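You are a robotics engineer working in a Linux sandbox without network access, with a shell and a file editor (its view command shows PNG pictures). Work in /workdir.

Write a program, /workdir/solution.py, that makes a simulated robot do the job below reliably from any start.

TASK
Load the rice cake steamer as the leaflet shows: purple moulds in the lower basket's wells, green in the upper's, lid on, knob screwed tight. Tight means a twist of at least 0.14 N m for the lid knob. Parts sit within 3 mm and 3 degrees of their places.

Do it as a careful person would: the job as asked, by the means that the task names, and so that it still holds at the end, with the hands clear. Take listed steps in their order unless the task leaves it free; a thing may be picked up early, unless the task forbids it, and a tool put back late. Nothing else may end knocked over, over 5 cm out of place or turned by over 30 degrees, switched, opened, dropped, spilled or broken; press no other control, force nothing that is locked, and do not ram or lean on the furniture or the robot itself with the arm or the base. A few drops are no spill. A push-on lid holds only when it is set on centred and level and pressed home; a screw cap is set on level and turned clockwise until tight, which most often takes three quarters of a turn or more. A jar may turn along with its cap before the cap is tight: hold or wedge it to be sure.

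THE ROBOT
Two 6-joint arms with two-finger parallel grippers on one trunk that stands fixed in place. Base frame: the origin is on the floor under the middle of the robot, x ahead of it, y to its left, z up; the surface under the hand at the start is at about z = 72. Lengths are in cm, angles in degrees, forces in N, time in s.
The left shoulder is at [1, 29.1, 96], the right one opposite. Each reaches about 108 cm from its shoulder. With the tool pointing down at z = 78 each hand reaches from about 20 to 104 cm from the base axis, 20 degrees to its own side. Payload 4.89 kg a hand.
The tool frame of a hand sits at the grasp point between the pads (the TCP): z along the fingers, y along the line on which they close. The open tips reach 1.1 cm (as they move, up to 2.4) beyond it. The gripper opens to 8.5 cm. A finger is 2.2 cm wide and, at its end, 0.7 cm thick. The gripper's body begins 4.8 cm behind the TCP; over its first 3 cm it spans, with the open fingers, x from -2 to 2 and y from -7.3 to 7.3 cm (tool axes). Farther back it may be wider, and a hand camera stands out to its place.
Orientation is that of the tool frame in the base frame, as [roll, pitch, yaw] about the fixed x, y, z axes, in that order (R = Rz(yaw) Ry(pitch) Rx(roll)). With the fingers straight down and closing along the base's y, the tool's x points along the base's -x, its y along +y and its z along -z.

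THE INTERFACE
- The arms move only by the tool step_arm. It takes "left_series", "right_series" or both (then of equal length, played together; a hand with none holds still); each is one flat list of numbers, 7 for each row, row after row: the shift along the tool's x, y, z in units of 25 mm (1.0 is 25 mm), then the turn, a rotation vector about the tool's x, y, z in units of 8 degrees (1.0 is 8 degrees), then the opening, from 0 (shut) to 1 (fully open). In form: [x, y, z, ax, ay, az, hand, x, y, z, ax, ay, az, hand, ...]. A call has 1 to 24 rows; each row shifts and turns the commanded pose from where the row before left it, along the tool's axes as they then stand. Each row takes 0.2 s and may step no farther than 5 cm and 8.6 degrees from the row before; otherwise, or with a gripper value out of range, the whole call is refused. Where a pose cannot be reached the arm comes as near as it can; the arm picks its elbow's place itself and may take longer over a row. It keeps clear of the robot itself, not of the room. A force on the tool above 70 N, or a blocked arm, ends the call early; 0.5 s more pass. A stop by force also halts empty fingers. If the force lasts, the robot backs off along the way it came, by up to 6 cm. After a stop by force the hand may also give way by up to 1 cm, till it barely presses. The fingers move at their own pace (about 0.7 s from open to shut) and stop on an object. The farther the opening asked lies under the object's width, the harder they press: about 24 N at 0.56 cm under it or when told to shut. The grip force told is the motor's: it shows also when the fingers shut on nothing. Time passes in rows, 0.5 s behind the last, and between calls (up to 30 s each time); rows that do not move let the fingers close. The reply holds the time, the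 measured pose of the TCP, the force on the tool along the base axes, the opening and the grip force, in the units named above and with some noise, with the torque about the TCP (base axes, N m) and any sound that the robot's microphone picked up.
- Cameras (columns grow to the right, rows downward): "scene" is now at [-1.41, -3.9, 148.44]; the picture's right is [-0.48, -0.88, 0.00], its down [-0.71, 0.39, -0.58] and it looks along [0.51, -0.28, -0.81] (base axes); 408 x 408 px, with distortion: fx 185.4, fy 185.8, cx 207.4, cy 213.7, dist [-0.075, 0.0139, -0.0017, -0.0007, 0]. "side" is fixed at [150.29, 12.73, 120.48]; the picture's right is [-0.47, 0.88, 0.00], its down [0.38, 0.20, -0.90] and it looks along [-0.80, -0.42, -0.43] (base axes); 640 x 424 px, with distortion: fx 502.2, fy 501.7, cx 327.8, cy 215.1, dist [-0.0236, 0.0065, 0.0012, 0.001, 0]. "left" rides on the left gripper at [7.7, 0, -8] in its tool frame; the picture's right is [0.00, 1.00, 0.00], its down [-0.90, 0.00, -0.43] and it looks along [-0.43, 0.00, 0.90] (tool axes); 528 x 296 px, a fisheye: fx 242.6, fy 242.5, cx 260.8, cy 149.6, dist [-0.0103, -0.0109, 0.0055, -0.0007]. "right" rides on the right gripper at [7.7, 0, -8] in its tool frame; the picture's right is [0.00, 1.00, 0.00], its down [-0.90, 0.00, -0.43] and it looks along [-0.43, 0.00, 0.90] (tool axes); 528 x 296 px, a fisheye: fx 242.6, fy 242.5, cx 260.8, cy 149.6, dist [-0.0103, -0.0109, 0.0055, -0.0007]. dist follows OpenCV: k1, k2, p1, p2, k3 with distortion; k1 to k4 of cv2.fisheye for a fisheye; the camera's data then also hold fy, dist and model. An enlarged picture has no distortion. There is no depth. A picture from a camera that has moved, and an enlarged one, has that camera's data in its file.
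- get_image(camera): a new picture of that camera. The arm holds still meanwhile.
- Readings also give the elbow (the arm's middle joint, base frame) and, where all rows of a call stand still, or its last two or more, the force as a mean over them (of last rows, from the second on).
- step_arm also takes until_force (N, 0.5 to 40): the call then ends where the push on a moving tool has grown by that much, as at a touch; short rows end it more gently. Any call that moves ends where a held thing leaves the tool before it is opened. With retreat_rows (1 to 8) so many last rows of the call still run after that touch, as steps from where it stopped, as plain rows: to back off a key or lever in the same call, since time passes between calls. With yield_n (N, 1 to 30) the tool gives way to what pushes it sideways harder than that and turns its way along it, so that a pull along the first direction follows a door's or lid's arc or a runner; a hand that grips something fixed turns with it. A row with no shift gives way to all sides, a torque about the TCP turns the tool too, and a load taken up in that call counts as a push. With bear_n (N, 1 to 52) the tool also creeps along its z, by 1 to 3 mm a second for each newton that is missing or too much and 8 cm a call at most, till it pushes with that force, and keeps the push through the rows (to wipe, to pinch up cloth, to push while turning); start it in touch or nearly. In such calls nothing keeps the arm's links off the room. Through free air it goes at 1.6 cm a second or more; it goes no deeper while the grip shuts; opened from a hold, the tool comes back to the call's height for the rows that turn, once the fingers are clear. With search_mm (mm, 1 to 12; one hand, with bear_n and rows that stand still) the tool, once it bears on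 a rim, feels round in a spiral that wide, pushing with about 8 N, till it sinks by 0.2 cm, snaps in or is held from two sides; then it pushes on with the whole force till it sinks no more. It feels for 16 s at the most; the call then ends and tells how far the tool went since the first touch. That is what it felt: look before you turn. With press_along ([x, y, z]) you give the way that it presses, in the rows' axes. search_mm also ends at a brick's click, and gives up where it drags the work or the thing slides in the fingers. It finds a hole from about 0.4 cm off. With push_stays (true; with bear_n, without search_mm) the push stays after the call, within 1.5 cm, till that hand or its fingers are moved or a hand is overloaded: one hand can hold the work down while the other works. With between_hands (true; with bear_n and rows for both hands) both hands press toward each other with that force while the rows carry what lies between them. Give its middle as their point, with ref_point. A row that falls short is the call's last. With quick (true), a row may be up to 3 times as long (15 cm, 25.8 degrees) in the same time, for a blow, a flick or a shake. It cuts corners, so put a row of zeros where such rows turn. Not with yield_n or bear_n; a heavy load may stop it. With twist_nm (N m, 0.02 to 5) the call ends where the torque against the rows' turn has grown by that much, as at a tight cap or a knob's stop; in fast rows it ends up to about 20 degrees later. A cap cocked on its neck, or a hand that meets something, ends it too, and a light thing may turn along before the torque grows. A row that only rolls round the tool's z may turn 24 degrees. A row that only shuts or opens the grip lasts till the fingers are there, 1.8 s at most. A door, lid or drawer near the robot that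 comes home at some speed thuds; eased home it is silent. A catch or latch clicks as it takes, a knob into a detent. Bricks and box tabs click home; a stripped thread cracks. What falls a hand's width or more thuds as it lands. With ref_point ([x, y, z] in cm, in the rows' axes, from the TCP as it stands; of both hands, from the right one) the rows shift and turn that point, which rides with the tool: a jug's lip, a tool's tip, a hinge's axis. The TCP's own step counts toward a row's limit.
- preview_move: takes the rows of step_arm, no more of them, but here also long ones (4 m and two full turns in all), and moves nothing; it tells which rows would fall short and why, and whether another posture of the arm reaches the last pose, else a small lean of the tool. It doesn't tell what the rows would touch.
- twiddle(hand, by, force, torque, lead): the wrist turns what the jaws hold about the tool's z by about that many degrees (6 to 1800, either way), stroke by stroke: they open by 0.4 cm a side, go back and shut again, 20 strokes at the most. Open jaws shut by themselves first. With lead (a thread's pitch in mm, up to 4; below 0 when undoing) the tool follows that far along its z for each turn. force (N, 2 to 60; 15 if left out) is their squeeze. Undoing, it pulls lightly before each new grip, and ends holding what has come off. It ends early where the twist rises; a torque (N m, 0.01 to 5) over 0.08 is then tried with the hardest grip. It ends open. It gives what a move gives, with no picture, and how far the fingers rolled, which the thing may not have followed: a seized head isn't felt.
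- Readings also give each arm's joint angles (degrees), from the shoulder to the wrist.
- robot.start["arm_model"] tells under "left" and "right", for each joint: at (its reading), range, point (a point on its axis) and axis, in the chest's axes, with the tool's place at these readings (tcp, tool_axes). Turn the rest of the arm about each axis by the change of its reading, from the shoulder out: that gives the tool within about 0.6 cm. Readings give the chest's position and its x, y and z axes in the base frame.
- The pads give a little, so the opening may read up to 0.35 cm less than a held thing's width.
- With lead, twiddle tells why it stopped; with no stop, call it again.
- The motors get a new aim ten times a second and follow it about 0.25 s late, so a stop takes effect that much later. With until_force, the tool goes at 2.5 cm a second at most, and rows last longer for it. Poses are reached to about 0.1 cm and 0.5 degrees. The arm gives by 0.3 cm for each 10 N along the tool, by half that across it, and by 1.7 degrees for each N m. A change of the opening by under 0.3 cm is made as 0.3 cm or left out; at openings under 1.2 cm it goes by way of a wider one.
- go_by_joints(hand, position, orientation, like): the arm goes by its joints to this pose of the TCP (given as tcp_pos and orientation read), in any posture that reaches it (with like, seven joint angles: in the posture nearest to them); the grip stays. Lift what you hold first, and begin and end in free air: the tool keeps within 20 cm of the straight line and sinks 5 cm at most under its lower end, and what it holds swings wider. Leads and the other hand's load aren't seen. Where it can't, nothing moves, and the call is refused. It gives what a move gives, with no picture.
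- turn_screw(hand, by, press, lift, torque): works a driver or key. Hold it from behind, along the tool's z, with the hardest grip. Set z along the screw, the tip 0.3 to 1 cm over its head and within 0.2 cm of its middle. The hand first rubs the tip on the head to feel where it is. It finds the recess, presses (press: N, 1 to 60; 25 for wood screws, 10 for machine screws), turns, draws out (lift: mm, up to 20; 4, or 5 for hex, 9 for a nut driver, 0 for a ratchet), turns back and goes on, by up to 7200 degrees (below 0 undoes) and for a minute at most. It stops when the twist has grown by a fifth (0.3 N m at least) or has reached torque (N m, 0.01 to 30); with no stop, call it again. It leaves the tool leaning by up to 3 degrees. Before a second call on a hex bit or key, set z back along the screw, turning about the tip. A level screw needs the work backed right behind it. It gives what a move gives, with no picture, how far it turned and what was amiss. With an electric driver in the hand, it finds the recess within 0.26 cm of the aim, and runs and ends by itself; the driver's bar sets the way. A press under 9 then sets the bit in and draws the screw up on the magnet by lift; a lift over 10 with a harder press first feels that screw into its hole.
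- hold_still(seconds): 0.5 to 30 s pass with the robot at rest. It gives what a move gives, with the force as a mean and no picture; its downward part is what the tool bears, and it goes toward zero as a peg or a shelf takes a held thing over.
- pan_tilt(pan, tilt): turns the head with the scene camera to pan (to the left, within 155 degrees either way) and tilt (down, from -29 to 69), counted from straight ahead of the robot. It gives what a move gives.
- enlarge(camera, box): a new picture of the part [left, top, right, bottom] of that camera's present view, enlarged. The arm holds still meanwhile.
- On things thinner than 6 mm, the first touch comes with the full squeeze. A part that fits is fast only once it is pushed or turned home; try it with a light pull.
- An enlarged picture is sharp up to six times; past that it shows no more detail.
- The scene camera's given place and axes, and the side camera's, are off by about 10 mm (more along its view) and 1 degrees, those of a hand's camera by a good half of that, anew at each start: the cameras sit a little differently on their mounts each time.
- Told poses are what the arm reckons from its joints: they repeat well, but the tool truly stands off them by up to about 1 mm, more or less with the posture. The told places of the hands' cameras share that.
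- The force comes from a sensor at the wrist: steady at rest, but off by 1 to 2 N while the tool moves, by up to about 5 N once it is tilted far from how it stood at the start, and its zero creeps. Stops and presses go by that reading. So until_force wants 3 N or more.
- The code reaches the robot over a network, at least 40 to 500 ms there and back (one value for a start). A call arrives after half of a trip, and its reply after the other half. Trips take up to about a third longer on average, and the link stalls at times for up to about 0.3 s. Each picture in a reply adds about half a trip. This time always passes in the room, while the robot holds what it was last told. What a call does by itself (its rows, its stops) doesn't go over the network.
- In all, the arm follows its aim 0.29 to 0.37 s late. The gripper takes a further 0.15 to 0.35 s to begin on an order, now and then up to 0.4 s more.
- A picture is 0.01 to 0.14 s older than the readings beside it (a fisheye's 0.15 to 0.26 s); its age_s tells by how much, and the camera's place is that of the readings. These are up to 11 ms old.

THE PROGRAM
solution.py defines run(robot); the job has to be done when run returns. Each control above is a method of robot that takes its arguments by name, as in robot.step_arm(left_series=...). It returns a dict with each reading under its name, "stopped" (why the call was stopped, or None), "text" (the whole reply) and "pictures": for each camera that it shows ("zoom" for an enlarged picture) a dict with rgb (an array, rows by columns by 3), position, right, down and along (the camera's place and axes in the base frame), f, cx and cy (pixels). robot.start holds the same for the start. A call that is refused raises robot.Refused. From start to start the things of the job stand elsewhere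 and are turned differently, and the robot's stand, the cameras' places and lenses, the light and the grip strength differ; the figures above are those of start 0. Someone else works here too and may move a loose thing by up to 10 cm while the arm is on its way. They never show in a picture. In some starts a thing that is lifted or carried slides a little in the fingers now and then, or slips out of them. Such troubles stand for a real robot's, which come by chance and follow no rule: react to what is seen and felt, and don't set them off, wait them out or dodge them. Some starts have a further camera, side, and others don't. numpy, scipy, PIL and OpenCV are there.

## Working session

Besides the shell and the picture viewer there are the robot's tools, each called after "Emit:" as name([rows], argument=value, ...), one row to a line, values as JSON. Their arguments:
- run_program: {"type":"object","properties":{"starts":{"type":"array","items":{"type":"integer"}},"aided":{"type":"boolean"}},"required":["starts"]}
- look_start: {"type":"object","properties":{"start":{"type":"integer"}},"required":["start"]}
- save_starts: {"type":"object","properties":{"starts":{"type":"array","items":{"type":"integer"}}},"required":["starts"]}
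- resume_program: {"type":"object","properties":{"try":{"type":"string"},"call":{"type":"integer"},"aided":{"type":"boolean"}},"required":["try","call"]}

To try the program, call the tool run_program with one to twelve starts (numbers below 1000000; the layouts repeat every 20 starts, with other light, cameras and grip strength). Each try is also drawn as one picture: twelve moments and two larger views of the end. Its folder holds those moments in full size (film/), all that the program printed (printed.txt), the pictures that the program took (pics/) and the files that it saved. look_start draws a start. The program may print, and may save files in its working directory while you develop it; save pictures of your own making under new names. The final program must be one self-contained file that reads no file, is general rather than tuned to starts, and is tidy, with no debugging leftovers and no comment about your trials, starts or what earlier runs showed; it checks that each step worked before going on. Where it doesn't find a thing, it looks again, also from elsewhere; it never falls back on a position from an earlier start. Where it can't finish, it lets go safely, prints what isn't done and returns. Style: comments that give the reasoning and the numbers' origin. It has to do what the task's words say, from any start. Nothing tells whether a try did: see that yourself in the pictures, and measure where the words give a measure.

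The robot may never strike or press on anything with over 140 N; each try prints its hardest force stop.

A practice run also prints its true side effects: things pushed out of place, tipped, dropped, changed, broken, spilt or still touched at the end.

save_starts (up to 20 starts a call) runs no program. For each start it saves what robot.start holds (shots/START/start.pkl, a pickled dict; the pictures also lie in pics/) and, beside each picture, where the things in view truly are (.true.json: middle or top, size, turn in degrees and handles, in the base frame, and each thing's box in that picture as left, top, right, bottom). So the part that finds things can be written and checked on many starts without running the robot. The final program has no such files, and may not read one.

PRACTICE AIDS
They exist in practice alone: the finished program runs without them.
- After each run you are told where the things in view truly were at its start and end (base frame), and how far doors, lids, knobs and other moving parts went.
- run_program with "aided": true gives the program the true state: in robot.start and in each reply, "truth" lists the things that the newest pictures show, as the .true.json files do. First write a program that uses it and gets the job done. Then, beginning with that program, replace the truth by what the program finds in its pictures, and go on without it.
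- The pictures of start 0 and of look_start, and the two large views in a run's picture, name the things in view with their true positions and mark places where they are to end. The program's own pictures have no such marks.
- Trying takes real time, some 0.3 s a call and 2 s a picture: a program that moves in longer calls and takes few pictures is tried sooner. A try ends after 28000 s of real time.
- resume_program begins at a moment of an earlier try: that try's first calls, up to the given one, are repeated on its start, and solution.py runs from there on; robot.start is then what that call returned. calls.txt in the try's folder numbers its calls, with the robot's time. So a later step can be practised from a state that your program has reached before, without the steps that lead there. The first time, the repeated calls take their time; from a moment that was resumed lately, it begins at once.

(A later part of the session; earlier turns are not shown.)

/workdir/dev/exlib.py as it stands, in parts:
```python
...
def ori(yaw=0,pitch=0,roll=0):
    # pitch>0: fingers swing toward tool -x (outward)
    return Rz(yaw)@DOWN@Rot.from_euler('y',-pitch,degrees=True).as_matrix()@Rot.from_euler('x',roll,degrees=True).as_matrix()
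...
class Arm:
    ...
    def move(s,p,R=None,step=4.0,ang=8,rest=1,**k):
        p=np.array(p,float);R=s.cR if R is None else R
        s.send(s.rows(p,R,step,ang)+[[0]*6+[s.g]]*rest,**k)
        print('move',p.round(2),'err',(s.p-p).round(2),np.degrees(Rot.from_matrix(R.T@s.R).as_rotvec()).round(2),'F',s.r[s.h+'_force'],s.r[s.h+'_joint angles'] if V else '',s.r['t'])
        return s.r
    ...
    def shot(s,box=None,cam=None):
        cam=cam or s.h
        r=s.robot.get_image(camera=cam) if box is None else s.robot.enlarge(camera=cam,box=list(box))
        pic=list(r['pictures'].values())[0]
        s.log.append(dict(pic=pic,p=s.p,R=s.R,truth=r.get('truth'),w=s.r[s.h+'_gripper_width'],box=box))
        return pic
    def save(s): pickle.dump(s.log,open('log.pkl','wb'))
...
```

Emit:
resume_program(try="006_start0", call=149, aided=true)

```text
start 0: the program ran to its end; ended at 278 s after 56 calls; force stops 0; side effects: rs lid is still touched; rs knob is still touched; picture: runs/009_start0/film.png
truly, at the start (base frame, cm): steamer pot middle [72.0, -32.7, 74.7], turned -180.0 degrees; steamer basket middle [96.0, -35.2, 74.4], turned 146.0 degrees; purple cake mould middle [84.6, -13.7, 73.4], turned 46.0 degrees; purple cake mould middle [92.3, -18.3, 73.4], turned 155.0 degrees; purple cake mould middle [61.3, -17.7, 73.4], turned -158.0 degrees; purple cake mould middle [70.8, -12.0, 73.4], turned -73.0 degrees; purple cake mould middle [54.3, -18.4, 73.4], turned -86.0 degrees; steamer basket middle [47.6, -35.7, 74.4], turned -145.0 degrees; green cake mould middle [53.9, -12.3, 73.4], turned -174.0 degrees; green cake mould middle [74.6, -20.5, 73.4], turned 90.0 degrees; green cake mould middle [29.7, -17.2, 73.4], turned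 1.0 degrees; green cake mould middle [35.8, -14.7, 73.4], turned 57.0 degrees; green cake mould middle [45.4, -12.4, 73.4], turned -64.0 degrees; steamer lid middle [107.1, -18.5, 73.9], turned 176.0 degrees; lid knob middle [43.6, -53.0, 73.4], turned 131.0 degrees; steamer leaflet middle [73.2, -54.2, 85.3], turned 180.0 degrees
truly, at the end (base frame, cm): steamer pot middle [72.1, -32.7, 74.7], turned 179.0 degrees; steamer basket middle [72.2, -32.6, 79.1], turned 177.0 degrees; purple cake mould middle [84.6, -13.7, 73.4], turned 46.0 degrees; purple cake mould middle [92.3, -18.3, 73.4], turned 155.0 degrees; steamer basket middle [47.6, -35.7, 74.4], turned -145.0 degrees; green cake mould middle [53.9, -12.3, 73.4], turned -174.0 degrees; green cake mould middle [74.6, -20.5, 73.4], turned 90.0 degrees; green cake mould middle [29.7, -17.2, 73.4], turned 1.0 degrees; green cake mould middle [35.8, -14.7, 73.4], turned 57.0 degrees; green cake mould middle [45.4, -12.4, 73.4], turned -64.0 degrees; steamer lid middle [72.4, -32.6, 82.7], turned 165.0 degrees; lid knob middle [72.4, -32.6, 85.0], turned 93.0 degrees; steamer leaflet middle [73.2, -54.2, 85.3], turned 180.0 degrees
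3.19 [ 72.19 -32.74  86.64] [179.9, 0.2, 102.5] 257.7 None []
    [('asket', [72.1, -32.6, 79.1], 178.0, 0), ('r lid', [72.2, -32.7, 82.7], -173.0, 0), (' knob', [72.2, -32.7, 85.0], 115.0, 0)]
[-2.5, -1.3, 21.4] [-0.06, 0.11, 0.38] 3.19 [ 72.18 -32.72  86.5 ] [179.7, 0.0, 96.9] 259.8 None []
    [('asket', [72.1, -32.6, 79.1], 178.0, 0), ('r lid', [72.2, -32.7, 82.7], -173.0, 0), (' knob', [72.2, -32.7, 85.0], 115.0, 0)]
[-1.9, -1.2, 19.0] [-0.08, 0.07, 0.38] 3.23 [ 72.19 -32.67  86.36] [179.7, 0.2, 90.8] 261.8 None []
    [('asket', [72.1, -32.6, 79.1], 178.0, 0), ('r lid', [72.2, -32.7, 82.7], -174.0, 0), (' knob', [72.2, -32.7, 85.0], 114.0, 0)]
[-2.8, 2.2, 19.6] [-0.06, 0.15, 0.27] 3.28 [ 72.21 -32.7   86.18] [179.9, -0.3, 84.9] 263.9 None []
    [('asket', [72.1, -32.6, 79.1], 178.0, 0), ('r lid', [72.2, -32.7, 82.7], -174.0, 0), (' knob', [72.2, -32.7, 85.0], 114.0, 0)]
[-4.0, 0.0, 20.2] [-0.08, 0.1, 0.2] 3.23 [ 72.22 -32.65  86.04] [179.7, -0.2, 78.7] 265.9 None []
    [('asket', [72.1, -32.6, 79.1], 178.0, 0), ('r lid', [72.2, -32.7, 82.7], -174.0, 0), (' knob', [72.2, -32.7, 85.0], 113.0, 0)]
[-3.8, -0.6, 19.4] [0.02, 0.25, 0.21] 3.19 [ 72.19 -32.66  85.93] [179.8, 0.1, 72.9] 267.9 None []
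    [('asket', [72.1, -32.6, 79.1], 178.0, 0), ('r lid', [72.2, -32.7, 82.7], -174.0, 0), (' knob', [72.2, -32.7, 85.0], 113.0, 0)]
[-1.0, -1.4, 19.4] [0.0, 0.23, 0.42] 3.15 [ 72.21 -32.66  85.93] [179.8, -0.1, 67.1] 269.9 None []
    [('asket', [72.2, -32.6, 79.1], 178.0, 0), ('r lid', [72.3, -32.6, 82.7], -175.0, 0), (' knob', [72.3, -32.6, 85.0], 113.0, 0)]
[0.1, 0.9, 19.1] [-0.02, 0.15, 0.51] 3.15 [ 72.22 -32.65  85.93] [179.8, -0.3, 61.4] 271.9 None []
    [('asket', [72.2, -32.6, 79.1], 177.0, 0), ('r lid', [72.3, -32.6, 82.7], -179.0, 0), (' knob', [72.3, -32.6, 85.0], 108.0, 0)]
[0.1, 0.1, 19.1] [0.16, 0.17, 0.56] 3.19 [ 72.21 -32.65  85.93] [179.8, -0.1, 55.4] 274.0 None []
    [('asket', [72.2, -32.6, 79.1], 177.0, 0), ('r lid', [72.3, -32.6, 82.7], 175.0, 0), (' knob', [72.3, -32.6, 85.0], 103.0, 0)]
[-4.1, -0.5, 20.0] [0.14, 0.12, 0.64] 3.19 [ 72.19 -32.61  85.93] [179.9, -0.2, 49.5] 276.0 None []
    [('asket', [72.2, -32.6, 79.1], 177.0, 0), ('r lid', [72.3, -32.6, 82.7], 171.0, 0), (' knob', [72.3, -32.6, 85.0], 98.0, 0)]
[-1.9, 1.7, 19.6] [0.01, 0.2, 0.59] 3.19 [ 72.23 -32.62  85.9 ] [179.9, -0.4, 43.6] 278.1 None []
    [('asket', [72.2, -32.6, 79.1], 177.0, 0), ('r lid', [72.4, -32.6, 82.7], 165.0, 0), (' knob', [72.4, -32.6, 85.0], 93.0, 0)]
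```

```bash
cd /workdir; grep -v '^grip\|^move' runs/009_start0/printed.txt | cut -c1-230 | head -34
```

```text
[-1.9, 0.0, 5.7] [-0.01, 0.16, -0.03] 3.19 [ 72.03 -32.59  87.7 ] [-179.9, 0.0, 39.9] 188.3 None []
    [('asket', [72.0, -32.6, 79.1], 179.0, 0), ('r lid', [72.1, -32.7, 82.7], 175.0, 0), (' knob', [72.1, -32.7, 85.4], -8.0, 0)]
[-1.0, 0.1, 6.2] [-0.02, 0.19, 0.02] 3.28 [ 72.13 -32.53  87.26] [179.9, -0.1, 40.2] 200.6 None []
    [('asket', [72.0, -32.6, 79.1], 179.0, 0), ('r lid', [72.1, -32.7, 82.7], 174.0, 0), (' knob', [72.1, -32.7, 85.3], 72.0, 0)]
[0.1, 2.2, 7.7] [0.05, 0.1, 0.01] 3.23 [ 72.23 -32.53  87.27] [180.0, 0.0, 39.9] 213.5 None []
    [('asket', [72.1, -32.6, 79.1], 179.0, 0), ('r lid', [72.2, -32.7, 82.7], 174.0, 0), (' knob', [72.2, -32.7, 85.2], 152.0, 0)]
[-0.4, 0.8, 8.1] [-0.01, 0.11, 0.03] 3.19 [ 72.1  -32.65  87.25] [179.9, 0.0, 39.9] 224.7 None []
    [('asket', [72.1, -32.6, 79.1], 179.0, 0), ('r lid', [72.1, -32.7, 82.7], 174.0, 0), (' knob', [72.1, -32.7, 85.1], -128.0, 0)]
[-1.5, 0.3, 8.0] [-0.02, 0.16, 0.03] 3.28 [ 72.09 -32.64  87.26] [179.9, 0.2, 40.0] 238.0 None []
    [('asket', [72.1, -32.6, 79.1], 179.0, 0), ('r lid', [72.1, -32.7, 82.7], 174.0, 0), (' knob', [72.1, -32.7, 85.0], -48.0, 0)]
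[0.1, 0.7, -0.2] [-0.11, -0.01, -0.02] 3.28 [ 72.1  -32.68  87.29] [180.0, 0.0, 126.4] 249.4 stopped in row 12 (right hand): the torque grew by the amount asked; the commanded pose is now the measured one []
    [('asket', [72.1, -32.6, 79.1], 179.0, 0), ('r lid', [72.1, -32.7, 82.7], -172.0, 0), (' knob', [72.1, -32.7, 85.0], 119.0, 0)]
[-3.8, -0.3, 17.6] [-0.04, 0.19, 0.15] 3.28 [ 72.2  -32.69  87.14] [180.0, 0.0, 120.6] 251.6 None []
    [('asket', [72.1, -32.6, 79.1], 179.0, 0), ('r lid', [72.2, -32.7, 82.7], -173.0, 0), (' knob', [72.2, -32.7, 85.0], 115.0, 0)]
[-1.9, -1.0, 20.6] [-0.1, 0.14, 0.23] 3.28 [ 72.19 -32.73  86.97] [179.8, 0.2, 114.7] 253.7 None []
    [('asket', [72.1, -32.6, 79.1], 179.0, 0), ('r lid', [72.2, -32.7, 82.7], -173.0, 0), (' knob', [72.2, -32.7, 85.0], 115.0, 0)]
[-1.4, -1.5, 18.6] [-0.04, 0.16, 0.18] 3.28 [ 72.21 -32.71  86.82] [179.7, 0.1, 108.9] 255.7 None []
    [('asket', [72.1, -32.6, 79.1], 178.0, 0), ('r lid', [72.2, -32.7, 82.7], -173.0, 0), (' knob', [72.2, -32.7, 85.0], 115.0, 0)]
[-1.7, -1.1, 18.8] [-0.08, 0.12, 0.14] 3.19 [ 72.19 -32.74  86.64] [179.9, 0.2, 102.5] 257.7 None []
    [('asket', [72.1, -32.6, 79.1], 178.0, 0), ('r lid', [72.2, -32.7, 82.7], -173.0, 0), (' knob', [72.2, -32.7, 85.0], 115.0, 0)]
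[-2.5, -1.3, 21.4] [-0.06, 0.11, 0.38] 3.19 [ 72.18 -32.72  86.5 ] [179.7, 0.0, 96.9] 259.8 None []
    [('asket', [72.1, -32.6, 79.1], 178.0, 0), ('r lid', [72.2, -32.7, 82.7], -173.0, 0), (' knob', [72.2, -32.7, 85.0], 115.0, 0)]
[-1.9, -1.2, 19.0] [-0.08, 0.07, 0.38] 3.23 [ 72.19 -32.67  86.36] [179.7, 0.2, 90.8] 261.8 None []
    [('asket', [72.1, -32.6, 79.1], 178.0, 0), ('r lid', [72.2, -32.7, 82.7], -174.0, 0), (' knob', [72.2, -32.7, 85.0], 114.0, 0)]
[-2.8, 2.2, 19.6] [-0.06, 0.15, 0.27] 3.28 [ 72.21 -32.7   86.18] [179.9, -0.3, 84.9] 263.9 None []
    [('asket', [72.1, -32.6, 79.1], 178.0, 0), ('r lid', [72.2, -32.7, 82.7], -174.0, 0), (' knob', [72.2, -32.7, 85.0], 114.0, 0)]
[-4.0, 0.0, 20.2] [-0.08, 0.1, 0.2] 3.23 [ 72.22 -32.65  86.04] [179.7, -0.2, 78.7] 265.9 None []
    [('asket', [72.1, -32.6, 79.1], 178.0, 0), ('r lid', [72.2, -32.7, 82.7], -174.0, 0), (' knob', [72.2, -32.7, 85.0], 113.0, 0)]
[-3.8, -0.6, 19.4] [0.02, 0.25, 0.21] 3.19 [ 72.19 -32.66  85.93] [179.8, 0.1, 72.9] 267.9 None []
    [('asket', [72.1, -32.6, 79.1], 178.0, 0), ('r lid', [72.2, -32.7, 82.7], -174.0, 0), (' knob', [72.2, -32.7, 85.0], 113.0, 0)]
[-1.0, -1.4, 19.4] [0.0, 0.23, 0.42] 3.15 [ 72.21 -32.66  85.93] [179.8, -0.1, 67.1] 269.9 None []
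    [('asket', [72.2, -32.6, 79.1], 178.0, 0), ('r lid', [72.3, -32.6, 82.7], -175.0, 0), (' knob', [72.3, -32.6, 85.0], 113.0, 0)]
[0.1, 0.9, 19.1] [-0.02, 0.15, 0.51] 3.15 [ 72.22 -32.65  85.93] [179.8, -0.3, 61.4] 271.9 None []
    [('asket', [72.2, -32.6, 79.1], 177.0, 0), ('r lid', [72.3, -32.6, 82.7], -179.0, 0), (' knob', [72.3, -32.6, 85.0], 108.0, 0)]
```

```bash
cd /workdir/dev && python3 -c "
import pickle
for s in range(0,20,2):
    d=pickle.load(open(f'../shots/{s}/start.pkl','rb'));p=d['pictures']['right'];print(s,p['rgb'].shape,p['f'],p['cx'],p['cy'],p['model'],d['right_orientation'],d['right_joint angles'])
"
cat > e7.py <<'E'
def run(robot):
    L=Arm(robot,'left'); L.move([45,32,108])
    a=Arm(robot); B=[113,0,409,296]
    T={}
    for t in robot.start['truth']: T.setdefault(t['name'],[]).append(np.array(t['centre']))
    a.move([*a.p[:2],108])
    for x in (38,54,70,84):
        a.move([x,-28,108],ori(0),rest=2);a.shot(B)
    a.move([80,-22,102],ori(-80),rest=0)
    lid=T['steamer lid'][0]
    a.g=2/8.5
    a.move([95,-20,97],ori(-161,-44),rest=0)
    a.move([lid[0]-1,lid[1],86],rest=2);a.shot(B)
    a.move([80,-22,100],ori(-90),rest=0);a.g=1
    p=T['steamer pot'][0]
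    a.move([p[0],p[1],92],rest=2);a.shot(B)
    a.g=5/8.5
    for n in ('purple cake mould','green cake mould','lid knob'):
        m=min(T[n],key=lambda m:abs(m[0]-60))
        a.move([*a.p[:2],92],rest=0)
        if n=='lid knob': a.move([42,-25,92],rest=0)
        a.move([m[0],m[1],92],ori(-90,0),rest=0);a.move([m[0],m[1],84],rest=2);a.shot(B);a.shot([201,100,321,220])
    a.move([*a.p[:2],95],rest=0)
    a.move([45,-25,95],ori(0));a.shot(B)
    a.save()
E
cat exlib.py e7.py > ../solution.py
```

```text
0 (296, 528, 3) 242.6 260.8 149.6 fisheye [-179.8, 0.1, -179.9] [-13.4, -12.1, 0.0, 113.5, 101.5, 90.1, -13.5]
2 (296, 528, 3) 242.6 260.8 149.6 fisheye [-180.0, 0.0, 180.0] [-23.4, 3.7, 0.0, 100.9, 104.6, 90.0, -23.4]
4 (296, 528, 3) 242.6 260.8 149.6 fisheye [180.0, 0.0, -179.9] [-18.3, -8.8, 0.0, 114.9, 106.0, 90.0, -18.4]
6 (296, 528, 3) 242.6 260.8 149.6 fisheye [-180.0, 0.0, -180.0] [-19.9, 7.8, 0.0, 106.7, 114.5, 90.0, -19.8]
8 (296, 528, 3) 242.6 260.8 149.6 fisheye [-180.0, 0.1, 179.9] [-17.8, 0.1, 0.0, 113.3, 113.5, 90.0, -17.7]
10 (296, 528, 3) 242.6 260.8 149.6 fisheye [180.0, 0.1, -179.9] [-19.1, -13.1, 0.0, 118.8, 105.8, 90.0, -19.2]
12 (296, 528, 3) 242.6 260.8 149.6 fisheye [180.0, 0.0, -179.9] [-18.2, -20.6, 0.0, 131.9, 111.2, 90.0, -18.3]
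14 (296, 528, 3) 242.6 260.8 149.6 fisheye [-180.0, 0.0, 180.0] [-20.1, 0.4, 0.0, 104.1, 104.5, 89.9, -20.1]
16 (296, 528, 3) 242.6 260.8 149.6 fisheye [179.9, 0.1, 180.0] [-19.1, 2.5, 0.0, 105.3, 107.8, 89.9, -19.1]
18 (296, 528, 3) 242.6 260.8 149.6 fisheye [180.0, 0.0, 180.0] [-6.7, -14.2, 0.0, 116.1, 101.9, 90.0, -6.7]
```

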